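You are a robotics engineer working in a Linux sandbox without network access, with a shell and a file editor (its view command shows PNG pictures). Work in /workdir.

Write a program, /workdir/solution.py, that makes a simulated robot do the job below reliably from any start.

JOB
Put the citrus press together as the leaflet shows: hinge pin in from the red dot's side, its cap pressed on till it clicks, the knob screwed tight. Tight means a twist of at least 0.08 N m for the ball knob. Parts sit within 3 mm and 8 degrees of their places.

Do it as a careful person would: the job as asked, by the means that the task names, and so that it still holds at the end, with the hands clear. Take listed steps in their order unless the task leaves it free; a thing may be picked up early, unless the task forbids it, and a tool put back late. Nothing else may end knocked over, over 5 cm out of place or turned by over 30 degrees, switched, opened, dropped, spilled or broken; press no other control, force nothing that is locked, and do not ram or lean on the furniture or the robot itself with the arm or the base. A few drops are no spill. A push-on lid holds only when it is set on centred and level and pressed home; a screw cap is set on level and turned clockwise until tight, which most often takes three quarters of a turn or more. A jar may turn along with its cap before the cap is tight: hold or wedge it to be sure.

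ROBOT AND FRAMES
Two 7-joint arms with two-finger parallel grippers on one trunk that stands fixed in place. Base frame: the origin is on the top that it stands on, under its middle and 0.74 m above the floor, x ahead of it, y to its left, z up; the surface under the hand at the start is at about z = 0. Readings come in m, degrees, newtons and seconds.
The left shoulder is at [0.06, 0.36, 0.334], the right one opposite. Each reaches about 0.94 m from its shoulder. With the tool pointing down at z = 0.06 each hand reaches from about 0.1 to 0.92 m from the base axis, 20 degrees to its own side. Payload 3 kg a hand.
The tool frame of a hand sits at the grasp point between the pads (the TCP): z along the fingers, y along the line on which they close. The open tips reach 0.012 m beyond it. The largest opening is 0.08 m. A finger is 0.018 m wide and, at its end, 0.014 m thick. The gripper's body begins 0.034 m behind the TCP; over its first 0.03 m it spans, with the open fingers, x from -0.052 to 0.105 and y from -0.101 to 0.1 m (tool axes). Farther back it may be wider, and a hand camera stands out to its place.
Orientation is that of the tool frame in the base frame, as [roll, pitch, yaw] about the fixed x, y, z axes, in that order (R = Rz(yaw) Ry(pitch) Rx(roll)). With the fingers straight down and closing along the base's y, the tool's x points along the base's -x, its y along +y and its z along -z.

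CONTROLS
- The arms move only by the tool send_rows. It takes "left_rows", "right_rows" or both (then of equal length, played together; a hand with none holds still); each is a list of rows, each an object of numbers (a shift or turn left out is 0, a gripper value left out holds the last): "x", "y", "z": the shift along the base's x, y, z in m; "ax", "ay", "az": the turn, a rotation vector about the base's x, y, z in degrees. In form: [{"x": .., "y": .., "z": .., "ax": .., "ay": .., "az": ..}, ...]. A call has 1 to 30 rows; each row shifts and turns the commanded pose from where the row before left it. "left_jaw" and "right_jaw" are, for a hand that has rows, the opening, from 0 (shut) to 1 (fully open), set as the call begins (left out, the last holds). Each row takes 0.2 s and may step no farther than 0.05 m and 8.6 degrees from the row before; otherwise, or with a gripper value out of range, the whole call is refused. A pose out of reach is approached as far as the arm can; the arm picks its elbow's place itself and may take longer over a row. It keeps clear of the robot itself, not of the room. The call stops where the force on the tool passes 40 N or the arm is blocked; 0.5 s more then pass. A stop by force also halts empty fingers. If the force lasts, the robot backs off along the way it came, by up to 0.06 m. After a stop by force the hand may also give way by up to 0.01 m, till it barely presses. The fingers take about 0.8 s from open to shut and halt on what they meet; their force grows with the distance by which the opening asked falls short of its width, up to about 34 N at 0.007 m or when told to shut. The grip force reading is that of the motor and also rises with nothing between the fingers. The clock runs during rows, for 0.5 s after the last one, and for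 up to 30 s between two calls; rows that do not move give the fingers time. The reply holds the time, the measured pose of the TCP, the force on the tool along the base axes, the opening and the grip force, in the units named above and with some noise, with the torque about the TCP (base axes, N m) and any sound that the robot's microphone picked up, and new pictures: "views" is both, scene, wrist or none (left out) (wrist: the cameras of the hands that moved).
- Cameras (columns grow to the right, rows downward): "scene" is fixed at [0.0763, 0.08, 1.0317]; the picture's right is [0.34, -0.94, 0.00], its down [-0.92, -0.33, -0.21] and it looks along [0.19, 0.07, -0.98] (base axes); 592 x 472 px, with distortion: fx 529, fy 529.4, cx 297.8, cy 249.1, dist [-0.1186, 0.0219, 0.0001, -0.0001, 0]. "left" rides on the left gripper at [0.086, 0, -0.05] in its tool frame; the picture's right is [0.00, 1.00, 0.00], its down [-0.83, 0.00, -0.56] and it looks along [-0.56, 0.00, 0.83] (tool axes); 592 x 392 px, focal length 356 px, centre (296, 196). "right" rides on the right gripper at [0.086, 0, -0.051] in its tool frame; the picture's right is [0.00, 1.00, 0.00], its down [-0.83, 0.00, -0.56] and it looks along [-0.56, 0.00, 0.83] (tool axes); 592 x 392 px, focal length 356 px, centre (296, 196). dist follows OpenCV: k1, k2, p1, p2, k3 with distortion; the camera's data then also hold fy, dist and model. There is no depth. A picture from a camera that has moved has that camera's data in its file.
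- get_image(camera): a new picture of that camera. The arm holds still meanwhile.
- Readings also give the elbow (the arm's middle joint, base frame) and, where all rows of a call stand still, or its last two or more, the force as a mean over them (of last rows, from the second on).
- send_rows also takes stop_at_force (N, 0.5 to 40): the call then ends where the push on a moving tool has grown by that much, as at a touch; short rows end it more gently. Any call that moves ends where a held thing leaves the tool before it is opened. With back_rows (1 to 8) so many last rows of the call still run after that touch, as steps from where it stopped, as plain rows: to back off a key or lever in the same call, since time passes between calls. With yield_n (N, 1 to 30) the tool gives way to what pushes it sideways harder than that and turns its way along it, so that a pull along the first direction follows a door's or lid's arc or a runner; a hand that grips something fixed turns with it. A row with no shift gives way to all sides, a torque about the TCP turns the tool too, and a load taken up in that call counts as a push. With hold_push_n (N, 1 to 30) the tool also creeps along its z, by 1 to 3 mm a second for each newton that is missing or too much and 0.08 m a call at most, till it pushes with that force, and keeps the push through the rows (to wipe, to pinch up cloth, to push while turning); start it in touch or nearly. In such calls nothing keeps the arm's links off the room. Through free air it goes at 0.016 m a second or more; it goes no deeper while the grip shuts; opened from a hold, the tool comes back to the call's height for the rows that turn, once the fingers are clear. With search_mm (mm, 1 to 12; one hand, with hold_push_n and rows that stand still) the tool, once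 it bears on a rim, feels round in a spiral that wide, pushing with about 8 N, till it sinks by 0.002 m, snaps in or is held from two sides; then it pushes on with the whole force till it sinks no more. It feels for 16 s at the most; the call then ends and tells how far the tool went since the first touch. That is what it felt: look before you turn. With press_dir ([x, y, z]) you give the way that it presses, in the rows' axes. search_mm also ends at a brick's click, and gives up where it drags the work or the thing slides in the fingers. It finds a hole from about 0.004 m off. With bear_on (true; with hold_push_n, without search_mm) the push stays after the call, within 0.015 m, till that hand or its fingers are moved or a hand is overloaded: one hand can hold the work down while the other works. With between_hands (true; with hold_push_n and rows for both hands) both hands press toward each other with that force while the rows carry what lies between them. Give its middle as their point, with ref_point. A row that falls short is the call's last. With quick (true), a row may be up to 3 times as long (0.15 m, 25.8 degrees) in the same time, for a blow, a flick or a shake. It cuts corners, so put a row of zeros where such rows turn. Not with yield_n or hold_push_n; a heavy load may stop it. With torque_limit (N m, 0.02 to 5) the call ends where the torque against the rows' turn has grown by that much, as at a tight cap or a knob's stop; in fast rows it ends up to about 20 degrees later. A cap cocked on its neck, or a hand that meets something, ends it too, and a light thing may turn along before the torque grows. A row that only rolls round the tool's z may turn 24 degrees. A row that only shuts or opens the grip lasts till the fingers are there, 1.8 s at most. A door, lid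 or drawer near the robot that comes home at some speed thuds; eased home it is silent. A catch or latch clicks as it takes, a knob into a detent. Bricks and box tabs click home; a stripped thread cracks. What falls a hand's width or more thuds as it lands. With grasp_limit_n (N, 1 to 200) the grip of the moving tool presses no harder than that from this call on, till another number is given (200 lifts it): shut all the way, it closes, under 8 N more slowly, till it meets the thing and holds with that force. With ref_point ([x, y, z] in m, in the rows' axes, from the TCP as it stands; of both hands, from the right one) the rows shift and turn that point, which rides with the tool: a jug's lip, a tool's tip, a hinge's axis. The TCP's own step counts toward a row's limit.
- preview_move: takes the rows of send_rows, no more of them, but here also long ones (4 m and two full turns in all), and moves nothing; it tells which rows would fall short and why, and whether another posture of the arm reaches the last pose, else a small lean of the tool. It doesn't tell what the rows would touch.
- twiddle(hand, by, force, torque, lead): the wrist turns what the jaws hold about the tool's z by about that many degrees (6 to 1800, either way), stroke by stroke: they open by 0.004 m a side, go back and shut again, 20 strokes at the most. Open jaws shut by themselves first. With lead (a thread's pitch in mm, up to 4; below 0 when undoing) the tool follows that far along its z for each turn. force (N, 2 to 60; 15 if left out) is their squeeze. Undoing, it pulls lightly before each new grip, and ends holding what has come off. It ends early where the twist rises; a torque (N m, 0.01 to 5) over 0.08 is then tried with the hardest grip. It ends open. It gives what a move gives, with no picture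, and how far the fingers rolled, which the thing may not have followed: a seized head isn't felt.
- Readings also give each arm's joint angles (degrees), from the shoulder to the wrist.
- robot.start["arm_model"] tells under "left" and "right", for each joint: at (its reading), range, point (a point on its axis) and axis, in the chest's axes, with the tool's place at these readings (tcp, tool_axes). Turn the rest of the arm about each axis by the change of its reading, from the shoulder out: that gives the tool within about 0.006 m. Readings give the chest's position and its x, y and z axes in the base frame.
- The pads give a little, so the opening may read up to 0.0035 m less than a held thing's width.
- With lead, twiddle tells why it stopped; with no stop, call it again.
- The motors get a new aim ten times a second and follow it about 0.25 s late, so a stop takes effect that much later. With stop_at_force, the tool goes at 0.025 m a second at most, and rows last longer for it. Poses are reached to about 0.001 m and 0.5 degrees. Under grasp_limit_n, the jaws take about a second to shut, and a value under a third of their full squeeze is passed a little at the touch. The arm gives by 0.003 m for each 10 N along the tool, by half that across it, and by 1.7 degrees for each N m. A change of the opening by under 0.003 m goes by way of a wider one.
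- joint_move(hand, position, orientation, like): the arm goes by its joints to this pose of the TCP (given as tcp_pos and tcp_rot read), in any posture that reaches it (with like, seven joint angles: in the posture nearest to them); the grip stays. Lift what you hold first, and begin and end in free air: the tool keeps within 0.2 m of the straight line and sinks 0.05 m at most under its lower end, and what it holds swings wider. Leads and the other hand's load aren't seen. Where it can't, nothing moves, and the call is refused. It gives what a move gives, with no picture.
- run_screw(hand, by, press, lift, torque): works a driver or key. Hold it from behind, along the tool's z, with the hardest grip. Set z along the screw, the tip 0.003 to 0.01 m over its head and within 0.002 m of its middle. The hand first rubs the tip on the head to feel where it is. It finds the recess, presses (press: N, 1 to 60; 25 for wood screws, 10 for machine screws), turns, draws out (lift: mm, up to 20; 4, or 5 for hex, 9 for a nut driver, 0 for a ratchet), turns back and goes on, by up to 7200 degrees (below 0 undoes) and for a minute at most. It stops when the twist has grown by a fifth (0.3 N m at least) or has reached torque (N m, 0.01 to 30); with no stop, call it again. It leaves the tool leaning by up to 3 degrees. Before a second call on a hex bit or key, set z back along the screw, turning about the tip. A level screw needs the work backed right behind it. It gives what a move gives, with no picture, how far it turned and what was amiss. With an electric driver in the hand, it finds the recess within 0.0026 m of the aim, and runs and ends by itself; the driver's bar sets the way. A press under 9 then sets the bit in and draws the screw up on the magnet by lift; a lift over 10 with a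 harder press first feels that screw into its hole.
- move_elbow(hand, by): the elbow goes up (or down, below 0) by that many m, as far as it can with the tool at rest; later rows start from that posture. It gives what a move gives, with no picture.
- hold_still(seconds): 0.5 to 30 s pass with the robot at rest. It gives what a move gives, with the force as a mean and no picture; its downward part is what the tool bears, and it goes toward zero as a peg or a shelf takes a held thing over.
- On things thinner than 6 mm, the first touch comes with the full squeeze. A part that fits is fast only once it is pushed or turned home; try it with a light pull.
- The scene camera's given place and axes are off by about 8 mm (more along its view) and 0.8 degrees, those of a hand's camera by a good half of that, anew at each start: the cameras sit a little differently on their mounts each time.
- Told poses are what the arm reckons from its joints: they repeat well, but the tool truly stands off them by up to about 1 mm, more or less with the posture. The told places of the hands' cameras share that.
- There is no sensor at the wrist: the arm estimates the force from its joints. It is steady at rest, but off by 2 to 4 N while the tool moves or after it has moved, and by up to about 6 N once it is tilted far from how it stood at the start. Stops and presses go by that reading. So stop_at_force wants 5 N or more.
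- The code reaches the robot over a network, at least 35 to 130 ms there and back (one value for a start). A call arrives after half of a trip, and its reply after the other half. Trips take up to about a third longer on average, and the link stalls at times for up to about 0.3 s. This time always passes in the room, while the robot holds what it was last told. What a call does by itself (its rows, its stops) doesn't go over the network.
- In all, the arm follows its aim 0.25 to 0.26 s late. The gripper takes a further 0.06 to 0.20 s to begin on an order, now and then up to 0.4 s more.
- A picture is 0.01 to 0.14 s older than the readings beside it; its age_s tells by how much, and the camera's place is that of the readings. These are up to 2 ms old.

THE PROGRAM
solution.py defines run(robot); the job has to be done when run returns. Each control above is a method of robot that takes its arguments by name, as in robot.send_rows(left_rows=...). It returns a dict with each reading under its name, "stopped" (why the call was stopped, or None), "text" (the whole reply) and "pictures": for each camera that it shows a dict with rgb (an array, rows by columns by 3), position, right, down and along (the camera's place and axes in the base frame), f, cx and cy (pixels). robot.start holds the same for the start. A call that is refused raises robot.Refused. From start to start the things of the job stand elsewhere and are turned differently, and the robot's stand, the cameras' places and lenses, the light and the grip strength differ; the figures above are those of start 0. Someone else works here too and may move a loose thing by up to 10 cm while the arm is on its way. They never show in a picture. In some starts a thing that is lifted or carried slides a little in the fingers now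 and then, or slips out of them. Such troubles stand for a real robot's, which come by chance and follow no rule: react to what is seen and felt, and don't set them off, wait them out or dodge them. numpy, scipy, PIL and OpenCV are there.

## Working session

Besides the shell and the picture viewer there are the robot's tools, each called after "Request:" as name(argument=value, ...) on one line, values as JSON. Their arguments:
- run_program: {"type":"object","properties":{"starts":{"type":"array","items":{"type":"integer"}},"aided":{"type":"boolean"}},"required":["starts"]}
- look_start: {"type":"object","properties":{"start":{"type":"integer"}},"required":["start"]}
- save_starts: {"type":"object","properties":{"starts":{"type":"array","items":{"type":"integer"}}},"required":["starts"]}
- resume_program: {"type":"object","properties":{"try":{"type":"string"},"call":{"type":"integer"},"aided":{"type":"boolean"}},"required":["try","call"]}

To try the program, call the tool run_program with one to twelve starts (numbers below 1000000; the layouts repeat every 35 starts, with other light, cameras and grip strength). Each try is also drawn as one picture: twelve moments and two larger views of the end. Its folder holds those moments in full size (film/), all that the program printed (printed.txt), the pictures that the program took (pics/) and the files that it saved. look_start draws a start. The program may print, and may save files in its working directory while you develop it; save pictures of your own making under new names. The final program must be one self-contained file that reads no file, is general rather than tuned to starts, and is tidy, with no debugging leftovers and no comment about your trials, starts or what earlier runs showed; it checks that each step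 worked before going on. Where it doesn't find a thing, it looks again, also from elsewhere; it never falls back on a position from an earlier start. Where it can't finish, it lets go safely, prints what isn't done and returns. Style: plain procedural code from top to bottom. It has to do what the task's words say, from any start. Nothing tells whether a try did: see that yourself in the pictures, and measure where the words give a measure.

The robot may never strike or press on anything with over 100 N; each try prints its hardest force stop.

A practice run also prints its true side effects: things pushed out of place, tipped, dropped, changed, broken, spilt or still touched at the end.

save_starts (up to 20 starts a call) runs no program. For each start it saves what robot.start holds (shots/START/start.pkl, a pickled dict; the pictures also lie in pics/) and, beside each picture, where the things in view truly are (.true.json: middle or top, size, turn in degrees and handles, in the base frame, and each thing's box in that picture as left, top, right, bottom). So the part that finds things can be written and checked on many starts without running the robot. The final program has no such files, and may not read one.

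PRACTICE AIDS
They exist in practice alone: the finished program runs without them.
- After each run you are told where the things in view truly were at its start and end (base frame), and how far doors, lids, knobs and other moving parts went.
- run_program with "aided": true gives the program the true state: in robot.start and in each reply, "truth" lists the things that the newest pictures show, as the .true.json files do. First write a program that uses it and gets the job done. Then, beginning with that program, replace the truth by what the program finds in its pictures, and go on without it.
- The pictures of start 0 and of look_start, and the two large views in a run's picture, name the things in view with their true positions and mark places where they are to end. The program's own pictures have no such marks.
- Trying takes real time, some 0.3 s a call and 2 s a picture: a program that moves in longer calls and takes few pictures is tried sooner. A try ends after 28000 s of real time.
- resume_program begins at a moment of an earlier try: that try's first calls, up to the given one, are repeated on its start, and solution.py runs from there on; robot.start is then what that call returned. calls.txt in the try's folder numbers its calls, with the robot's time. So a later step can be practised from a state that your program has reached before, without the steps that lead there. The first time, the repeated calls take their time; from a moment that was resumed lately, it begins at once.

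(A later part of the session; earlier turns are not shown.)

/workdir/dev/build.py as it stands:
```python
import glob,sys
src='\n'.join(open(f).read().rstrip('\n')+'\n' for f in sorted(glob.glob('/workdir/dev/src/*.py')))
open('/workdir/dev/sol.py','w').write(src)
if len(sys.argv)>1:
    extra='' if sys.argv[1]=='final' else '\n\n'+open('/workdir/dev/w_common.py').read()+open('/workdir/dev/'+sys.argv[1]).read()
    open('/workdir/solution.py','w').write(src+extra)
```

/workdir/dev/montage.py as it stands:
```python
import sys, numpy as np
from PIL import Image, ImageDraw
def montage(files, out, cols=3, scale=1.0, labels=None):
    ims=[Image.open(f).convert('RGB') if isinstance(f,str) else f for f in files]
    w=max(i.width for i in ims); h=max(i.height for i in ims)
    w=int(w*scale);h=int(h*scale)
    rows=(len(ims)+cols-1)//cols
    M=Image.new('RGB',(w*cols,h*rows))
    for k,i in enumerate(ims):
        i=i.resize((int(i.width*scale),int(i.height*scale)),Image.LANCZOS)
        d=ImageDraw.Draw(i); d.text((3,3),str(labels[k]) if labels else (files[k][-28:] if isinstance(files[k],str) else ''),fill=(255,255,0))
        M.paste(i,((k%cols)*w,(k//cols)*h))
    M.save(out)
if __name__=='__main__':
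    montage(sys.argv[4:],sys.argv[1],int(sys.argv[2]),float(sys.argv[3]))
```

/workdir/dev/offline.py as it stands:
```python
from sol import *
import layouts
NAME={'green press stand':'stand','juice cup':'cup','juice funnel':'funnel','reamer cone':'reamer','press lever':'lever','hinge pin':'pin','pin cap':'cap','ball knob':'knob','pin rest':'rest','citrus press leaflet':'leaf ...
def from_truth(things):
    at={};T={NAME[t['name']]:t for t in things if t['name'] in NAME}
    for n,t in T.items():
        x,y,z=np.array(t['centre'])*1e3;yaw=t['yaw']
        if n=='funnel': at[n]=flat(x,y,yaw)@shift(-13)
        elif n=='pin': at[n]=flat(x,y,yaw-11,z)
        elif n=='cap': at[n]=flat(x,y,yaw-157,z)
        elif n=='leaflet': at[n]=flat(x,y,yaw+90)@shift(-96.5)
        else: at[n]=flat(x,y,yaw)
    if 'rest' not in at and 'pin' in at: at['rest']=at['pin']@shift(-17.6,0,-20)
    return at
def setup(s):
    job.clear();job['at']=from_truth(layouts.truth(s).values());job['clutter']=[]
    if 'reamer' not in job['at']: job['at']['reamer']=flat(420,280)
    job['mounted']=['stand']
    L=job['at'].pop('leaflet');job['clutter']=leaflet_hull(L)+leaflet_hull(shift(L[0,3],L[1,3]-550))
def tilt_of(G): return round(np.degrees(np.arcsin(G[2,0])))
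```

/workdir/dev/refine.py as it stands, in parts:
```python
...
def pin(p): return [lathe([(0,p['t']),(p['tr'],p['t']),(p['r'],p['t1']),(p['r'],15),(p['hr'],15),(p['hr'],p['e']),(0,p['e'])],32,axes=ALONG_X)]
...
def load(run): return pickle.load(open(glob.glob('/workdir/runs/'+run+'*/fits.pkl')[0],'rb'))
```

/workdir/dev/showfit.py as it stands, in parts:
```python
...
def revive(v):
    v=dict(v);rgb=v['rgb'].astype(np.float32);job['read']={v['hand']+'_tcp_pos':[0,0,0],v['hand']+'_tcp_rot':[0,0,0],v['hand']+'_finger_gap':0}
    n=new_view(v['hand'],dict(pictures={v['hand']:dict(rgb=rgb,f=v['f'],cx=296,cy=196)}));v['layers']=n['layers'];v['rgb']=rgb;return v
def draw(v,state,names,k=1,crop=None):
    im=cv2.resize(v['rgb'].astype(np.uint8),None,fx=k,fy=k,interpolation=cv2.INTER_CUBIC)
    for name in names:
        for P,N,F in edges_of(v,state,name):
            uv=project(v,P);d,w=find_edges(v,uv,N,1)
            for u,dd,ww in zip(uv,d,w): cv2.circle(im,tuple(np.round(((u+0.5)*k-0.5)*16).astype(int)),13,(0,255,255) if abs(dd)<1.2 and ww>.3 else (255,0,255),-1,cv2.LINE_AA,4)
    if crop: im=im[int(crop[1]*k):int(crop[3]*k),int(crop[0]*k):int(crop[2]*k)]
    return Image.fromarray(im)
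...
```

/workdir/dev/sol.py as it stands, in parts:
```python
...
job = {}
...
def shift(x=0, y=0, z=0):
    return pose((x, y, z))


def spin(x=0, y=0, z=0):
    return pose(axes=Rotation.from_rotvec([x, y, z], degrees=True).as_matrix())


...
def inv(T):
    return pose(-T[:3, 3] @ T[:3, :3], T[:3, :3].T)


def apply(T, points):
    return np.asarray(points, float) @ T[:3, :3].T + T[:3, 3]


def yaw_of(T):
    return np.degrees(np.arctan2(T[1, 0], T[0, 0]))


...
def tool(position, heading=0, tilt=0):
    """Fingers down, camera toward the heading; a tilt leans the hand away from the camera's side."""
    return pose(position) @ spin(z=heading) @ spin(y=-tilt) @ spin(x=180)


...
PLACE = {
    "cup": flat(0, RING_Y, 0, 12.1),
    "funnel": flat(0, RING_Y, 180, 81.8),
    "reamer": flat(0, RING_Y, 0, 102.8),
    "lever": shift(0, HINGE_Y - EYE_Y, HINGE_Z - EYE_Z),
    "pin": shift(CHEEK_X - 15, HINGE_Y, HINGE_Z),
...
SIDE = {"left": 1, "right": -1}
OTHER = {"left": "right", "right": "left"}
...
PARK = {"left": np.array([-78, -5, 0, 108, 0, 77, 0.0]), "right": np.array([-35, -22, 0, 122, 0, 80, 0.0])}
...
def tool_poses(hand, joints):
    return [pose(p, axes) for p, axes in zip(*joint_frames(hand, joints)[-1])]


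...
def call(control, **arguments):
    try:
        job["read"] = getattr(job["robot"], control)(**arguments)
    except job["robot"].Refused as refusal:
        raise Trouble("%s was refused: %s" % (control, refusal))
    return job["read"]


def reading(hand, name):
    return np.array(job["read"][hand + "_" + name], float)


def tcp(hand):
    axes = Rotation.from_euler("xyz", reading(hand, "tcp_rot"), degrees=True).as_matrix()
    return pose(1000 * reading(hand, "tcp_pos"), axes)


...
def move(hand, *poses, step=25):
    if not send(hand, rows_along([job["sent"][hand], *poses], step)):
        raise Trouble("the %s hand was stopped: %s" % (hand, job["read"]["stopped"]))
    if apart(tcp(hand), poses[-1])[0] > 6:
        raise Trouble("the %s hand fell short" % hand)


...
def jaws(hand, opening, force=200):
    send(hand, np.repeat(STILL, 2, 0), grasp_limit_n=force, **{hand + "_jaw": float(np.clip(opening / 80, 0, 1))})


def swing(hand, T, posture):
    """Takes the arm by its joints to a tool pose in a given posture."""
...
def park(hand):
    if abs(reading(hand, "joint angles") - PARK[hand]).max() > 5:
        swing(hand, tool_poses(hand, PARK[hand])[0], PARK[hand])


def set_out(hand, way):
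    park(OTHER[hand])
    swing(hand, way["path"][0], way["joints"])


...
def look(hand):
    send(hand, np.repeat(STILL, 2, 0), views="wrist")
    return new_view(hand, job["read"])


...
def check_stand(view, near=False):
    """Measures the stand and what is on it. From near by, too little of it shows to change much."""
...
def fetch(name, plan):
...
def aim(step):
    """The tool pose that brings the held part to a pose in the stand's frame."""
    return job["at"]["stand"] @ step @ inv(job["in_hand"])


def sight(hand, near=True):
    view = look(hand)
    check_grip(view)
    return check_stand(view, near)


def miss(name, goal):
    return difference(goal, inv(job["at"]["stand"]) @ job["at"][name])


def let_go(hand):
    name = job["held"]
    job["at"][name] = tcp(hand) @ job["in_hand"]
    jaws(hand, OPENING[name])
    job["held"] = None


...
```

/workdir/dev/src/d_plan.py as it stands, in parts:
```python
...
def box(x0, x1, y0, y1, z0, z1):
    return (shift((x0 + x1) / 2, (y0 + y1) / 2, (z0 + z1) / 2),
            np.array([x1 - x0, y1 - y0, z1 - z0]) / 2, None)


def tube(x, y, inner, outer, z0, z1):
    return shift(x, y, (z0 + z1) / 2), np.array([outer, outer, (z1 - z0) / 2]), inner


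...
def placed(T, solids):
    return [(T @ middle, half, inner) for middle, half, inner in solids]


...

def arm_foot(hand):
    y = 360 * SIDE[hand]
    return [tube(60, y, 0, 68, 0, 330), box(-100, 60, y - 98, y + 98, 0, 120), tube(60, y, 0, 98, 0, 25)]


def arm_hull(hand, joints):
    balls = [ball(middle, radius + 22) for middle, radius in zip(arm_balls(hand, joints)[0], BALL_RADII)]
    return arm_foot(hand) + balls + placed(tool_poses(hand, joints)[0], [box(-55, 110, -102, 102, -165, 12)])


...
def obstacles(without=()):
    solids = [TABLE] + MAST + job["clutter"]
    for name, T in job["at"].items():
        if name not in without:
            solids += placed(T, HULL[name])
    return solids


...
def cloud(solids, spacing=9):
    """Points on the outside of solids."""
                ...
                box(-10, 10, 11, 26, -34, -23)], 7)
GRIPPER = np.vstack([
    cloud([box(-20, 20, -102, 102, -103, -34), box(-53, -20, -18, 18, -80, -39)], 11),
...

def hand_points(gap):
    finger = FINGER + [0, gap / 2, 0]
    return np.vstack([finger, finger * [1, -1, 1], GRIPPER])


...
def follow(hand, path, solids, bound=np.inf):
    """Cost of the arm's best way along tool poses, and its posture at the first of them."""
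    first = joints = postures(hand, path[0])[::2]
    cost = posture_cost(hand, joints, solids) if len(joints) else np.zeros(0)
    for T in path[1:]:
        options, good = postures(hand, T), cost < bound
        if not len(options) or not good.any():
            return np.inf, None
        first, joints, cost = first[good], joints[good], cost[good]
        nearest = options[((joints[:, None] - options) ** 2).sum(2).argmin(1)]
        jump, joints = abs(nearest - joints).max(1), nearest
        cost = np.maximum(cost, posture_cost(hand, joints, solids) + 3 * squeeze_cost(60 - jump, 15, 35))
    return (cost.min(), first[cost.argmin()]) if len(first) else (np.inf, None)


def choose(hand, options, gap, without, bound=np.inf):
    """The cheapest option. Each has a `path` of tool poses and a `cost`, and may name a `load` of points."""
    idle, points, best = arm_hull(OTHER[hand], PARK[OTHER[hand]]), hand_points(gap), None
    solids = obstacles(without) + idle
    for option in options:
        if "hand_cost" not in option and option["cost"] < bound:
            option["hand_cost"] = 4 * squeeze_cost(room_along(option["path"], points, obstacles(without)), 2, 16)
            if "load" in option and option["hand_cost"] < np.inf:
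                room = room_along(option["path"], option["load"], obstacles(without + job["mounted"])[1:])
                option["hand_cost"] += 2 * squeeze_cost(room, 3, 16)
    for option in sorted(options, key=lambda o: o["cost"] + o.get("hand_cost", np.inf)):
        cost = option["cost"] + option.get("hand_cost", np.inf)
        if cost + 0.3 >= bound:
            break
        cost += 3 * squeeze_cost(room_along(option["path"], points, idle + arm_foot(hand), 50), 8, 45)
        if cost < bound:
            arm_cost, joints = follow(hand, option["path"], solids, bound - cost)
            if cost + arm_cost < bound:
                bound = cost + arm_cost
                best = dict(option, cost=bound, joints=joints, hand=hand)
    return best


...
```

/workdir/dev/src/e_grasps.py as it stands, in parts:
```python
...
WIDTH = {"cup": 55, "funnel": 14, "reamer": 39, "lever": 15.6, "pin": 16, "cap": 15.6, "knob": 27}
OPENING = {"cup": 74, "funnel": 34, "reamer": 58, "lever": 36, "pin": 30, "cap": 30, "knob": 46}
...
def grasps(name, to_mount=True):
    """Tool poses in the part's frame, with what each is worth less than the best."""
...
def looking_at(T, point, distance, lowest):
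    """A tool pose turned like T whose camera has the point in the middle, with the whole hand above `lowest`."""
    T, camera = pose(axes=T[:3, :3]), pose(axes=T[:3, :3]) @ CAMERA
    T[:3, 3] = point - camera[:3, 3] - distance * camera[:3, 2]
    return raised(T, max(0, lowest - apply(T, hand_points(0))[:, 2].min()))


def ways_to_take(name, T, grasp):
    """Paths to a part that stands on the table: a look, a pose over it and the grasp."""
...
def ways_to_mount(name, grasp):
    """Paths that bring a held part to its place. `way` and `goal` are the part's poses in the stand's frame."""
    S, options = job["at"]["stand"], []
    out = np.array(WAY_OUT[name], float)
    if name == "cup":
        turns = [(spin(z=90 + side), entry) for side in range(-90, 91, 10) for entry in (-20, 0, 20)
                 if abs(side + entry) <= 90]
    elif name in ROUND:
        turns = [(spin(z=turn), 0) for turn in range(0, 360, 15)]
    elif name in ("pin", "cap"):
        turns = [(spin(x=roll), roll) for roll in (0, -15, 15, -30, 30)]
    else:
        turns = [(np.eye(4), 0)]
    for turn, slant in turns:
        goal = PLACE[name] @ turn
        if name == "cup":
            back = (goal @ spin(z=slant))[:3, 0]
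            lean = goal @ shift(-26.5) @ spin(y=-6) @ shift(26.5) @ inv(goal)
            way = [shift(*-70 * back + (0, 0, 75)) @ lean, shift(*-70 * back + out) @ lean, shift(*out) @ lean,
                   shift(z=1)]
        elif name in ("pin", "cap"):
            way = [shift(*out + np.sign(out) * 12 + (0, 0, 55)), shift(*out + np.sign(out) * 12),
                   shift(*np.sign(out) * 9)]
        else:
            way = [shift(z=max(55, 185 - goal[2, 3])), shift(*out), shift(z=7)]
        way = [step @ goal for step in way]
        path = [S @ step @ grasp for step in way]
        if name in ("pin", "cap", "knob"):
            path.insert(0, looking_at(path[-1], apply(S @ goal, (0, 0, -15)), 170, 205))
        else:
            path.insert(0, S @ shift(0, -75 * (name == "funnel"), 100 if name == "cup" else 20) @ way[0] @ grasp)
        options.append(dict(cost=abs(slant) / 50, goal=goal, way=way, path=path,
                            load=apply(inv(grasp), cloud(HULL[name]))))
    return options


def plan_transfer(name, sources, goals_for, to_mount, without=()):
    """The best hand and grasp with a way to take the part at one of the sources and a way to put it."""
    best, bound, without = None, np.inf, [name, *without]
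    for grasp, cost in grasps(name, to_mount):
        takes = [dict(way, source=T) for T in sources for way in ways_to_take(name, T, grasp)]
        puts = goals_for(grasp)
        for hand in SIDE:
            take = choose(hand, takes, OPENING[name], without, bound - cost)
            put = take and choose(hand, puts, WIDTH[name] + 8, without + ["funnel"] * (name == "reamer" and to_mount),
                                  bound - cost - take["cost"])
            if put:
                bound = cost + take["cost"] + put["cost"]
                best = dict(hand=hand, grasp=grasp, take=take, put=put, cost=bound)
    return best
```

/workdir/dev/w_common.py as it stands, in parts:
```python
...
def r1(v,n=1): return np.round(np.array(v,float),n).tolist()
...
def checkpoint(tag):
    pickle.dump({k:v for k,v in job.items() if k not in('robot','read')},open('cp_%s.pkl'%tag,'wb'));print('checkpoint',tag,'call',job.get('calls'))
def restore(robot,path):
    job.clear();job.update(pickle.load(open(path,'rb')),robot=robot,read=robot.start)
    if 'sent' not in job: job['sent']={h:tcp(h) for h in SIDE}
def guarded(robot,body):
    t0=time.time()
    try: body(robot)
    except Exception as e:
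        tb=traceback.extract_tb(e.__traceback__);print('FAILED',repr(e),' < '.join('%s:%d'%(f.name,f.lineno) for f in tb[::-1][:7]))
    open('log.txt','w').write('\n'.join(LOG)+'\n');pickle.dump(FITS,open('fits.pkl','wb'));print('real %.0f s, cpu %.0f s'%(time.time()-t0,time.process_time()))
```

```bash
cd /workdir/dev && python3 - <<'EOF'
p='src/d_plan.py';s=open(p).read()
s=s.replace("placed(tool_poses(hand, joints)[0], [box(-55, 110, -102, 102, -165, 12)])","placed(tool_poses(hand, joints)[0], BODY + [box(-10, 10, -45, 45, -34, 12)])")
a=s.index("GRIPPER = np.vstack([");b=s.index("def hand_points")
s=s[:a]+"GRIPPER = np.vstack([cloud(BODY[:4], 11), cloud(BODY[4:], 20)])\n\n\n"+s[b:]
s=s.replace('''

def arm_foot(''','''BODY = [box(-20, 20, -102, 102, -103, -34), box(-53, -20, -18, 18, -80, -39),
        *placed(shift(92, 0, -64) @ spin(y=-34), [box(-14, 14, -14, 14, -14, 14)]),
        *placed(shift(30, 0, -95) @ spin(y=-24), [box(0, 55, -4, 4, -4, 4)]),
        tube(0, 0, 0, 45, -165, -105), box(-8, 8, -104, -45, -126, -103),
        *placed(spin(z=135), [box(40, 88, -22, 22, -146, -108)])]


def arm_foot(''')
s=s.replace('''"""Cost of the arm's best way along tool poses, and its posture at the first of them."""''','''"""Cost of the arm's best way along tool poses, and its postures at the first and the last of them."""''')
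s=s.replace("            return np.inf, None\n","            return np.inf, None, None\n")
s=s.replace("return (cost.min(), first[cost.argmin()]) if len(first) else (np.inf, None)","return (cost.min(), first[cost.argmin()], joints[cost.argmin()]) if len(first) else (np.inf, None, None)")
s=s.replace("def choose(hand, options, gap, without, bound=np.inf):","def choose(hand, options, gap, without, bound=np.inf, other_posture=None):")
s=s.replace("    idle, points, best = arm_hull(OTHER[hand], PARK[OTHER[hand]]), hand_points(gap), None\n    solids = obstacles(without) + idle\n","    idle = arm_hull(OTHER[hand], PARK[OTHER[hand]] if other_posture is None else other_posture)\n    solids, points, best = obstacles(without) + idle, hand_points(gap), None\n")
s=s.replace("arm_cost, joints = follow(","arm_cost, first, last = follow(").replace("cost=bound, joints=joints, hand=hand)","cost=bound, joints=first, last_joints=last, hand=hand)")
open(p,'w').write(s)

p='src/e_grasps.py';s=open(p).read()
s=s.replace("turns = [(spin(x=roll), roll) for roll in (0, -15, 15, -30, 30)]","turns = [(spin(x=roll), roll / 2) for roll in range(-90, 91, 15)]")
s=s.replace('''            way = [shift(*out + np.sign(out) * 12 + (0, 0, 55)), shift(*out + np.sign(out) * 12),
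                   shift(*np.sign(out) * 9)]''','''            outside = out + np.sign(out) * 12
            way = [shift(*outside + 55 * turn[:3, 2]), shift(*outside), shift(*np.sign(out) * 3)]''')
s=s.replace('''path.insert(0, looking_at(path[-1], apply(S @ goal, (0, 0, -15)), 170, 205))''','''path.insert(0, looking_at(path[-1], apply(S @ goal, (0, 0, -15)), 190, 100))''')
a=s.index("def plan_transfer(")
s=s[:a]+'''def ways_to_push():
    """Paths by which shut fingers come to push on the head of the pin."""
    head, options = job["at"]["stand"] @ PLACE["pin"] @ shift(25.9), []
    for roll in range(-90, 91, 30):
        for heading, tilt in [(0, -20), (0, -45), (0, -70), (0, -90), (180, 45), (180, 70), (180, 90)]:
            G = head @ spin(x=roll) @ tool((0, 0, 0), heading, tilt)
            push = -head[:3, 0] @ G[:3, :3]
            G = G @ shift(*-4.3 * push - (4.4 * np.sign(round(push[0], 3)), 0, 7.9))
            path = [shift(*30 * head[:3, 0]) @ G @ shift(z=-55), shift(*14 * head[:3, 0]) @ G, G]
            options.append(dict(cost=abs(roll) / 200, path=path))
    return options


def choose_pair(hand, puts, without, bound):
    """The cheapest way to put the cap on while the other hand pushes on the pin."""
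    pushes, best = ways_to_push(), None
    puts = filter(None, [choose(hand, [put], WIDTH["cap"], without, bound) for put in puts])
    for put in sorted(puts, key=lambda put: put["cost"]):
        push = choose(OTHER[hand], pushes, 0, without + ["pin"], bound - put["cost"], put["last_joints"])
        if push:
            bound = put["cost"] + push["cost"]
            best = dict(put, cost=bound, push=push)
    return best


def plan_transfer(name, sources, goals_for, to_mount, without=()):
    """The best hand and grasp with a way to take the part at one of the sources and a way to put it."""
    best, bound, without = None, np.inf, [name, *without]
    for grasp, cost in grasps(name, to_mount):
        takes = [dict(way, source=T) for T in sources for way in ways_to_take(name, T, grasp)]
        puts = goals_for(grasp)
        for hand in SIDE:
            take = choose(hand, takes, OPENING[name], without, bound - cost)
            if not take:
                continue
            if name == "cap" and to_mount:
                put = choose_pair(hand, puts, without, bound - cost - take["cost"])
            else:
                put = choose(hand, puts, WIDTH[name] + 8, without + ["funnel"] * (name == "reamer" and to_mount),
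                             bound - cost - take["cost"])
            if put:
                bound = cost + take["cost"] + put["cost"]
                best = dict(hand=hand, grasp=grasp, take=take, put=put, cost=bound)
    return best
'''
open(p,'w').write(s)
EOF
cat > t_cap.py <<'EOF'
from offline import *
import time,sys
for s in [int(a) for a in sys.argv[1:]] or layouts.STARTS:
    setup(s);t0=time.time()
    for n in list(PLACE)[:5]: job['at'][n]=job['at']['stand']@PLACE[n];job['mounted'].append(n)
    p=plan_transfer('cap',[job['at']['cap']],lambda g:ways_to_mount('cap',g),True);S=job['at']['stand']
    if not p: print(s,'none','%.0fs'%(time.time()-t0),flush=True);continue
    q=p['put']['push'];print(s,np.round(S[:2,3]),round(yaw_of(S)),p['hand'],'tilt',tilt_of(p['grasp']),'take %.1f put %.1f push %.1f'%(p['take']['cost'],p['put']['cost']-q['cost'],q['cost']),'z cap',np.round((inv(S)@p['put']['path'][-1])[:3,2],1),'z push',np.round((inv(S)@q['path'][-1])[:3,2],1),'%.0fs'%(time.time()-t0),flush=True)
EOF
python3 build.py; export OMP_NUM_THREADS=1 OPENBLAS_NUM_THREADS=1; (python3 t_cap.py 0 1 2 3 4 5 6 7 8 9 10 11 12 14 15 16 17 > /tmp/a.txt &  python3 t_cap.py 18 19 20 21 22 23 24 25 26 27 28 29 30 31 32 33 34 > /tmp/b.txt; wait); cat /tmp/a.txt /tmp/b.txt
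```

```text
0 [421. 112.] 90 right tilt 15 take 1.5 put 4.6 push 1.7 z cap [ 0.3 -0.  -1. ] z push [-1. -0. -0.] 6s
1 [399. 197.] -74 left tilt 15 take 2.1 put 4.5 push 2.6 z cap [ 0.3 -0.7 -0.7] z push [-0.9  0.3  0. ] 5s
2 [365. 420.] -107 left tilt 15 take 4.2 put 3.8 push 3.7 z cap [ 0.3 -0.  -1. ] z push [-1.  0. -0.] 3s
3 [312. 269.] 101 right tilt 15 take 1.7 put 4.6 push 4.9 z cap [ 0.3 -0.  -1. ] z push [-0.9  0.3  0. ] 4s
4 [381. 451.] -86 left tilt 15 take 2.9 put 3.8 push 2.4 z cap [ 0.3 -0.  -1. ] z push [-1. -0. -0.] 2s
5 none 4s
6 [234. 119.] -80 left tilt 0 take 1.6 put 4.2 push 3.1 z cap [-0.  -0.5 -0.9] z push [-1.  0. -0.] 10s
7 [370.  81.] -93 right tilt 0 take 1.6 put 4.0 push 4.3 z cap [ 0.  -0.5 -0.9] z push [-1.  0. -0.] 5s
8 [352.  83.] -89 left tilt 0 take 2.7 put 3.8 push 3.2 z cap [-0. -0. -1.] z push [-1.  0. -0.] 5s
9 [426. 146.] -91 left tilt 0 take 5.1 put 3.8 push 3.2 z cap [ 0.  -0.5 -0.9] z push [-1.  0. -0.] 4s
10 none 1s
11 [260. 158.] 73 right tilt 15 take 1.6 put 4.5 push 4.0 z cap [ 0.3  0.2 -0.9] z push [-0.9  0.3 -0.2] 4s
12 [213.  81.] 154 left tilt 30 take 2.1 put 4.9 push 6.8 z cap [ 0.5  0.6 -0.6] z push [-0.9  0.3 -0.2] 5s
14 [335. 184.] -77 left tilt 15 take 2.1 put 4.3 push 1.8 z cap [ 0.3 -0.5 -0.8] z push [-1. -0. -0.] 6s
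15 [395. 113.] 80 right tilt 0 take 4.4 put 3.8 push 2.6 z cap [ 0.  -0.5 -0.9] z push [-1.  0. -0.] 5s
16 [372.  90.] -83 left tilt 0 take 2.4 put 4.2 push 4.2 z cap [ 0. -0. -1.] z push [-1.  0. -0.] 5s
17 [414. 156.] -76 left tilt 15 take 2.5 put 3.9 push 3.0 z cap [ 0.3 -0.  -1. ] z push [-0.9  0.2 -0.3] 3s
18 [430. 117.] -173 left tilt 0 take 5.1 put 3.8 push 3.3 z cap [-0.   0.3 -1. ] z push [-0.3 -0.9 -0. ] 8s
19 [413. 369.] -71 left tilt 15 take 2.9 put 3.9 push 3.4 z cap [ 0.3 -0.  -1. ] z push [-0.9  0.2 -0.3] 2s
20 [412. 136.] -87 left tilt 0 take 1.6 put 3.9 push 3.3 z cap [-0. -0. -1.] z push [-1.  0. -0.] 5s
21 none 3s
22 [431. 348.] -88 left tilt 15 take 1.6 put 3.9 push 2.4 z cap [ 0.3 -0.  -1. ] z push [-1.  0. -0.] 3s
23 [299.  91.] 100 right tilt 0 take 1.2 put 3.8 push 6.5 z cap [ 0.  -0.3 -1. ] z push [-0.7  0.7 -0. ] 5s
24 none 0s
25 [406. 206.] -8 left tilt -15 take 4.1 put 4.6 push 3.3 z cap [-0.3 -1.  -0. ] z push [-0.3  0.5 -0.8] 1s
26 [402. 159.] -95 left tilt 15 take 5.6 put 3.8 push 1.8 z cap [ 0.3 -0.  -1. ] z push [-1. -0. -0.] 6s
27 [380. 349.] -95 left tilt 15 take 4.5 put 4.0 push 2.2 z cap [ 0.3 -0.  -1. ] z push [-1. -0. -0.] 3s
28 none 0s
29 [340. 118.] 90 right tilt 0 take 4.8 put 4.3 push 4.3 z cap [ 0.  -0.5 -0.9] z push [-0.9  0.3  0. ] 6s
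30 [397. 132.] 92 right tilt -15 take 1.6 put 7.0 push 4.0 z cap [-0.3 -0.8 -0.5] z push [-0.3  0.5 -0.8] 4s
31 [394. 100.] -81 right tilt 0 take 4.4 put 4.1 push 4.9 z cap [-0.  -0.5 -0.9] z push [-1.  0. -0.] 4s
32 [362. 124.] 84 right tilt 15 take 1.6 put 4.1 push 2.0 z cap [ 0.3 -0.3 -0.9] z push [-1. -0. -0.] 5s
33 [399. 374.] -93 left tilt 0 take 4.7 put 3.3 push 3.8 z cap [-0. -0. -1.] z push [-1.  0. -0.] 2s
34 none 2s
```

```bash
cd /workdir/dev && cat > w_cap.py <<'EOF'
def heard(): return [l for l in job['read']['text'].split('\n') if 'heard' in l.lower()]
def body(robot):
    restore(robot,'/workdir/runs/019_start12/cp_pin_done.pkl');name='cap'
    plan=plan_transfer(name,[job['at'][name]],lambda g:ways_to_mount(name,g),True)
    fetch(name,plan);hand,put=plan['hand'],plan['put'];way,goal=put['way'],put['goal'];other=OTHER[hand];S1=job['at']['stand']
    set_out(hand,put);sight(hand,False);job['plan']=plan
    move(hand,aim(way[0]),aim(shift(-16)@goal));sight(hand)
    move(hand,aim(shift(-1)@goal),step=2);sight(hand);print(r1(miss(name,goal)),'J',r1(reading(hand,'joint angles')-put['last_joints'],0))
    S=job['at']['stand'];u=S[:3,0];push=put['push'];path=[S@inv(S1)@T for T in push['path']]
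    jaws(other,0);swing(other,push['path'][0],push['joints']);checkpoint('pusher')
    move(other,path[1]);move(other,shift(*u*7)@path[2],step=3);T=aim(goal)
    for k in range(16):
        b=np.clip((T[:3,3]-tcp(hand)[:3,3])@u-.3,-1,1.5);rows=lambda d:[dict(zip('xyz',(u*d/2e3).tolist()))]*2
        call('send_rows',**{hand+'_rows':rows(b),other+'_rows':rows(-1.2)})
        print(k,'cap %.1f pin %.1f'%((tcp(hand)-T)[:3,3]@u,(tcp(other)-path[2])[:3,3]@u),'F',r1(reading(hand,'ft_force')@u),r1(reading(other,'ft_force')@u),heard(),job['read']['stopped'] or '')
        if heard() or abs(reading(other,'ft_force')@u)>30: break
    print(job['read']['text'][-400:]);print(list(job['read']))
    job['sent']={h:tcp(h) for h in SIDE}
    look(hand);move(other,path[1],path[0]);park(other)
    let_go(hand);print(heard());job['mounted'].append('cap');move(hand,aim(way[0]));move(hand,put['path'][0]);print(check_stand(look(hand)),r1(miss('cap',goal)),r1(miss('pin',PLACE['pin'])))
    checkpoint('cap_done')
def run(robot): guarded(robot,body)
EOF
python3 build.py w_cap.py
```

```text
(no output)
```

Request:
resume_program(try="019_start12", call=194)

```text
start 12: the program ran to its end; ended at 364 s after 25 calls; force stops 0; side effects: cp cap is still touched; picture: runs/020_start12/film.png
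truly, at the start (base frame, m): green press stand middle [0.213, 0.081, 0.08], turned 154.0 degrees; juice cup middle [0.281, 0.397, 0.031], turned -148.0 degrees; juice funnel middle [0.43, 0.365, 0.016], turned -171.0 degrees; reamer cone middle [0.413, 0.087, 0.018], turned -56.0 degrees; press lever middle [0.329, 0.252, 0.031], turned -94.0 degrees; hinge pin middle [0.433, -0.069, 0.02], turned -74.0 degrees; pin cap middle [0.428, -0.017, 0.02], turned 72.0 degrees; ball knob middle [0.304, -0.052, 0.015], turned 48.0 degrees; citrus press leaflet middle [0.617, 0.183, 0.133], turned -92.0 degrees; pin rest middle [0.431, -0.051, 0.01], turned -85.0 degrees; hexagon drive nut middle [0.41, -0.2, 0.007], turned -80.0 degrees; guide bush middle [0.32, -0.2, 0.009], turned -90.0 degrees; brass band middle [0.43, -0.285, 0.004], turned -90.0 degrees
truly, at the end (base frame, m): green press stand middle [0.213, 0.081, 0.08], turned 154.0 degrees; juice funnel middle [0.232, 0.088, 0.098], turned -25.0 degrees; reamer cone middle [0.22, 0.094, 0.121], turned 139.0 degrees; press lever middle [0.229, 0.113, 0.137], turned 154.0 degrees; hinge pin middle [0.188, 0.035, 0.149], turned -126.0 degrees; pin cap middle [0.213, 0.024, 0.15], turned 67.0 degrees; ball knob middle [0.304, -0.052, 0.015], turned 48.0 degrees; pin rest middle [0.431, -0.051, 0.01], turned -85.0 degrees; burr ring middle [0.335, -0.28, 0.014], turned -55.0 degrees; citrus press leaflet middle [0.617, 0.183, 0.133], turned -92.0 degrees; mill foot middle [0.34, -0.38, 0.015], turned -90.0 degrees
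[[-1.2, -0.2, -0.4], [-0.1, 0.1, -0.3]] J [-20.0, -0.0, 21.0, 0.0, -5.0, -1.0, 5.0]
FAILED Trouble('no free way for the left arm') route:477 < swing:702 < body:1195 < guarded:1182
real 59 s, cpu 12 s
```

```bash
cd /workdir/dev && grep -v "FIT" ../runs/020_start12/log.txt | cut -c1-250 | tail -12; python3 - <<'EOF'
from refine import *
F=load('020_start12');I=[i for i,f in enumerate(F) if 'stand' in f[1] and f[3]==7];print(I)
montage([draw(revive(F[i][0][0]),F[i][5][0],['pin','cap','stand']) for i in I]+['/workdir/runs/020_start12/film/'+f for f in sorted(__import__('os').listdir('/workdir/runs/020_start12/film'))[-3:]],'m1.png',3,1,I+[0,0,0])
EOF
```

```text
#208 346s body/fetch/jaws r {'right_rows': '2 rows sum [0.0, 0.0, 0.0, 0.0, 0.0, 0.0]', 'grasp_limit_n': 200, 'right_jaw': 0.0} -> [428.6, -12.7, 28.9] gap 15.4 F [0.1, 0.5, 4.6] 
#209 346s body/fetch/move r {'right_rows': '2 rows sum [-0.2, -0.2, 10.0, 0.0, 0.0, 0.0]'} -> [428.4, -12.9, 38.5] gap 15.4 F [3.5, -0.1, 1.5] 
#210 347s body/fetch/move r {'right_rows': '2 rows sum [-0.2, -0.1, 45.0, 0.0, 0.0, 0.0]'} -> [427.8, -13.0, 84.5] gap 15.4 F [0.1, 0.5, 1.4] 
#211 348s body/fetch/look r {'right_rows': '2 rows sum [0.0, 0.0, 0.0, 0.0, 0.0, 0.0]', 'views': 'wrist'} -> [427.8, -13.0, 84.2] gap 15.4 F [-0.9, -0.6, 1.4] 
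#212 349s body/set_out/park/swing l {'like': [-78.0, -5.0, 0.0, 108.0, 0.0, 77.0, 0.0]} -> [172.0, 883.0, 442.9] gap 30.0 F [-1.6, -2.0, -0.7] J [-73.0, -5.0, -5.0, 108.0, -0.0, 77.0, 0.0] 
#213 353s guarded/body/set_out/swing r {'like': [51.0, 10.0, 11.0, 120.0, 12.0, 81.0, 87.0]} -> [238.8, 62.1, 229.7] gap 15.4 F [1.5, -1.8, -0.4] J [53.0, 10.0, 9.0, 120.0, 13.0, 81.0, 86.0] 
#214 354s body/sight/look r {'right_rows': '2 rows sum [0.0, 0.0, 0.0, 0.0, 0.0, 0.0]', 'views': 'wrist'} -> [238.8, 62.1, 229.7] gap 15.4 F [0.6, -0.2, 2.2] 
#215 357s guarded/body/move r {'right_rows': '5 rows sum [-7.7, -43.0, -72.1, -0.7, -1.4, 0.5]'} -> [230.9, 18.8, 158.0] gap 15.4 F [1.5, -1.0, 2.7] 
#216 358s body/sight/look r {'right_rows': '2 rows sum [0.0, 0.0, 0.0, 0.0, 0.0, 0.0]', 'views': 'wrist'} -> [231.2, 18.8, 158.5] gap 15.4 F [2.0, 1.0, 1.7] 
#217 361s guarded/body/move r {'right_rows': '8 rows sum [-12.8, 6.7, 0.4, -0.1, 0.1, 0.0]'} -> [218.3, 26.2, 157.8] gap 15.4 F [1.6, -1.5, 0.1] 
#218 362s body/sight/look r {'right_rows': '2 rows sum [0.0, 0.0, 0.0, 0.0, 0.0, 0.0]', 'views': 'wrist'} -> [218.5, 26.1, 157.8] gap 15.4 F [1.2, -1.0, -0.2] 
#219 364s guarded/body/jaws l {'left_rows': '2 rows sum [0.0, 0.0, 0.0, 0.0, 0.0, 0.0]', 'grasp_limit_n': 200, 'left_jaw': 0.0} -> [172.0, 883.0, 442.9] gap 0.0 F [-0.2, 0.0, -0.8] 
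[6, 9, 12]
```

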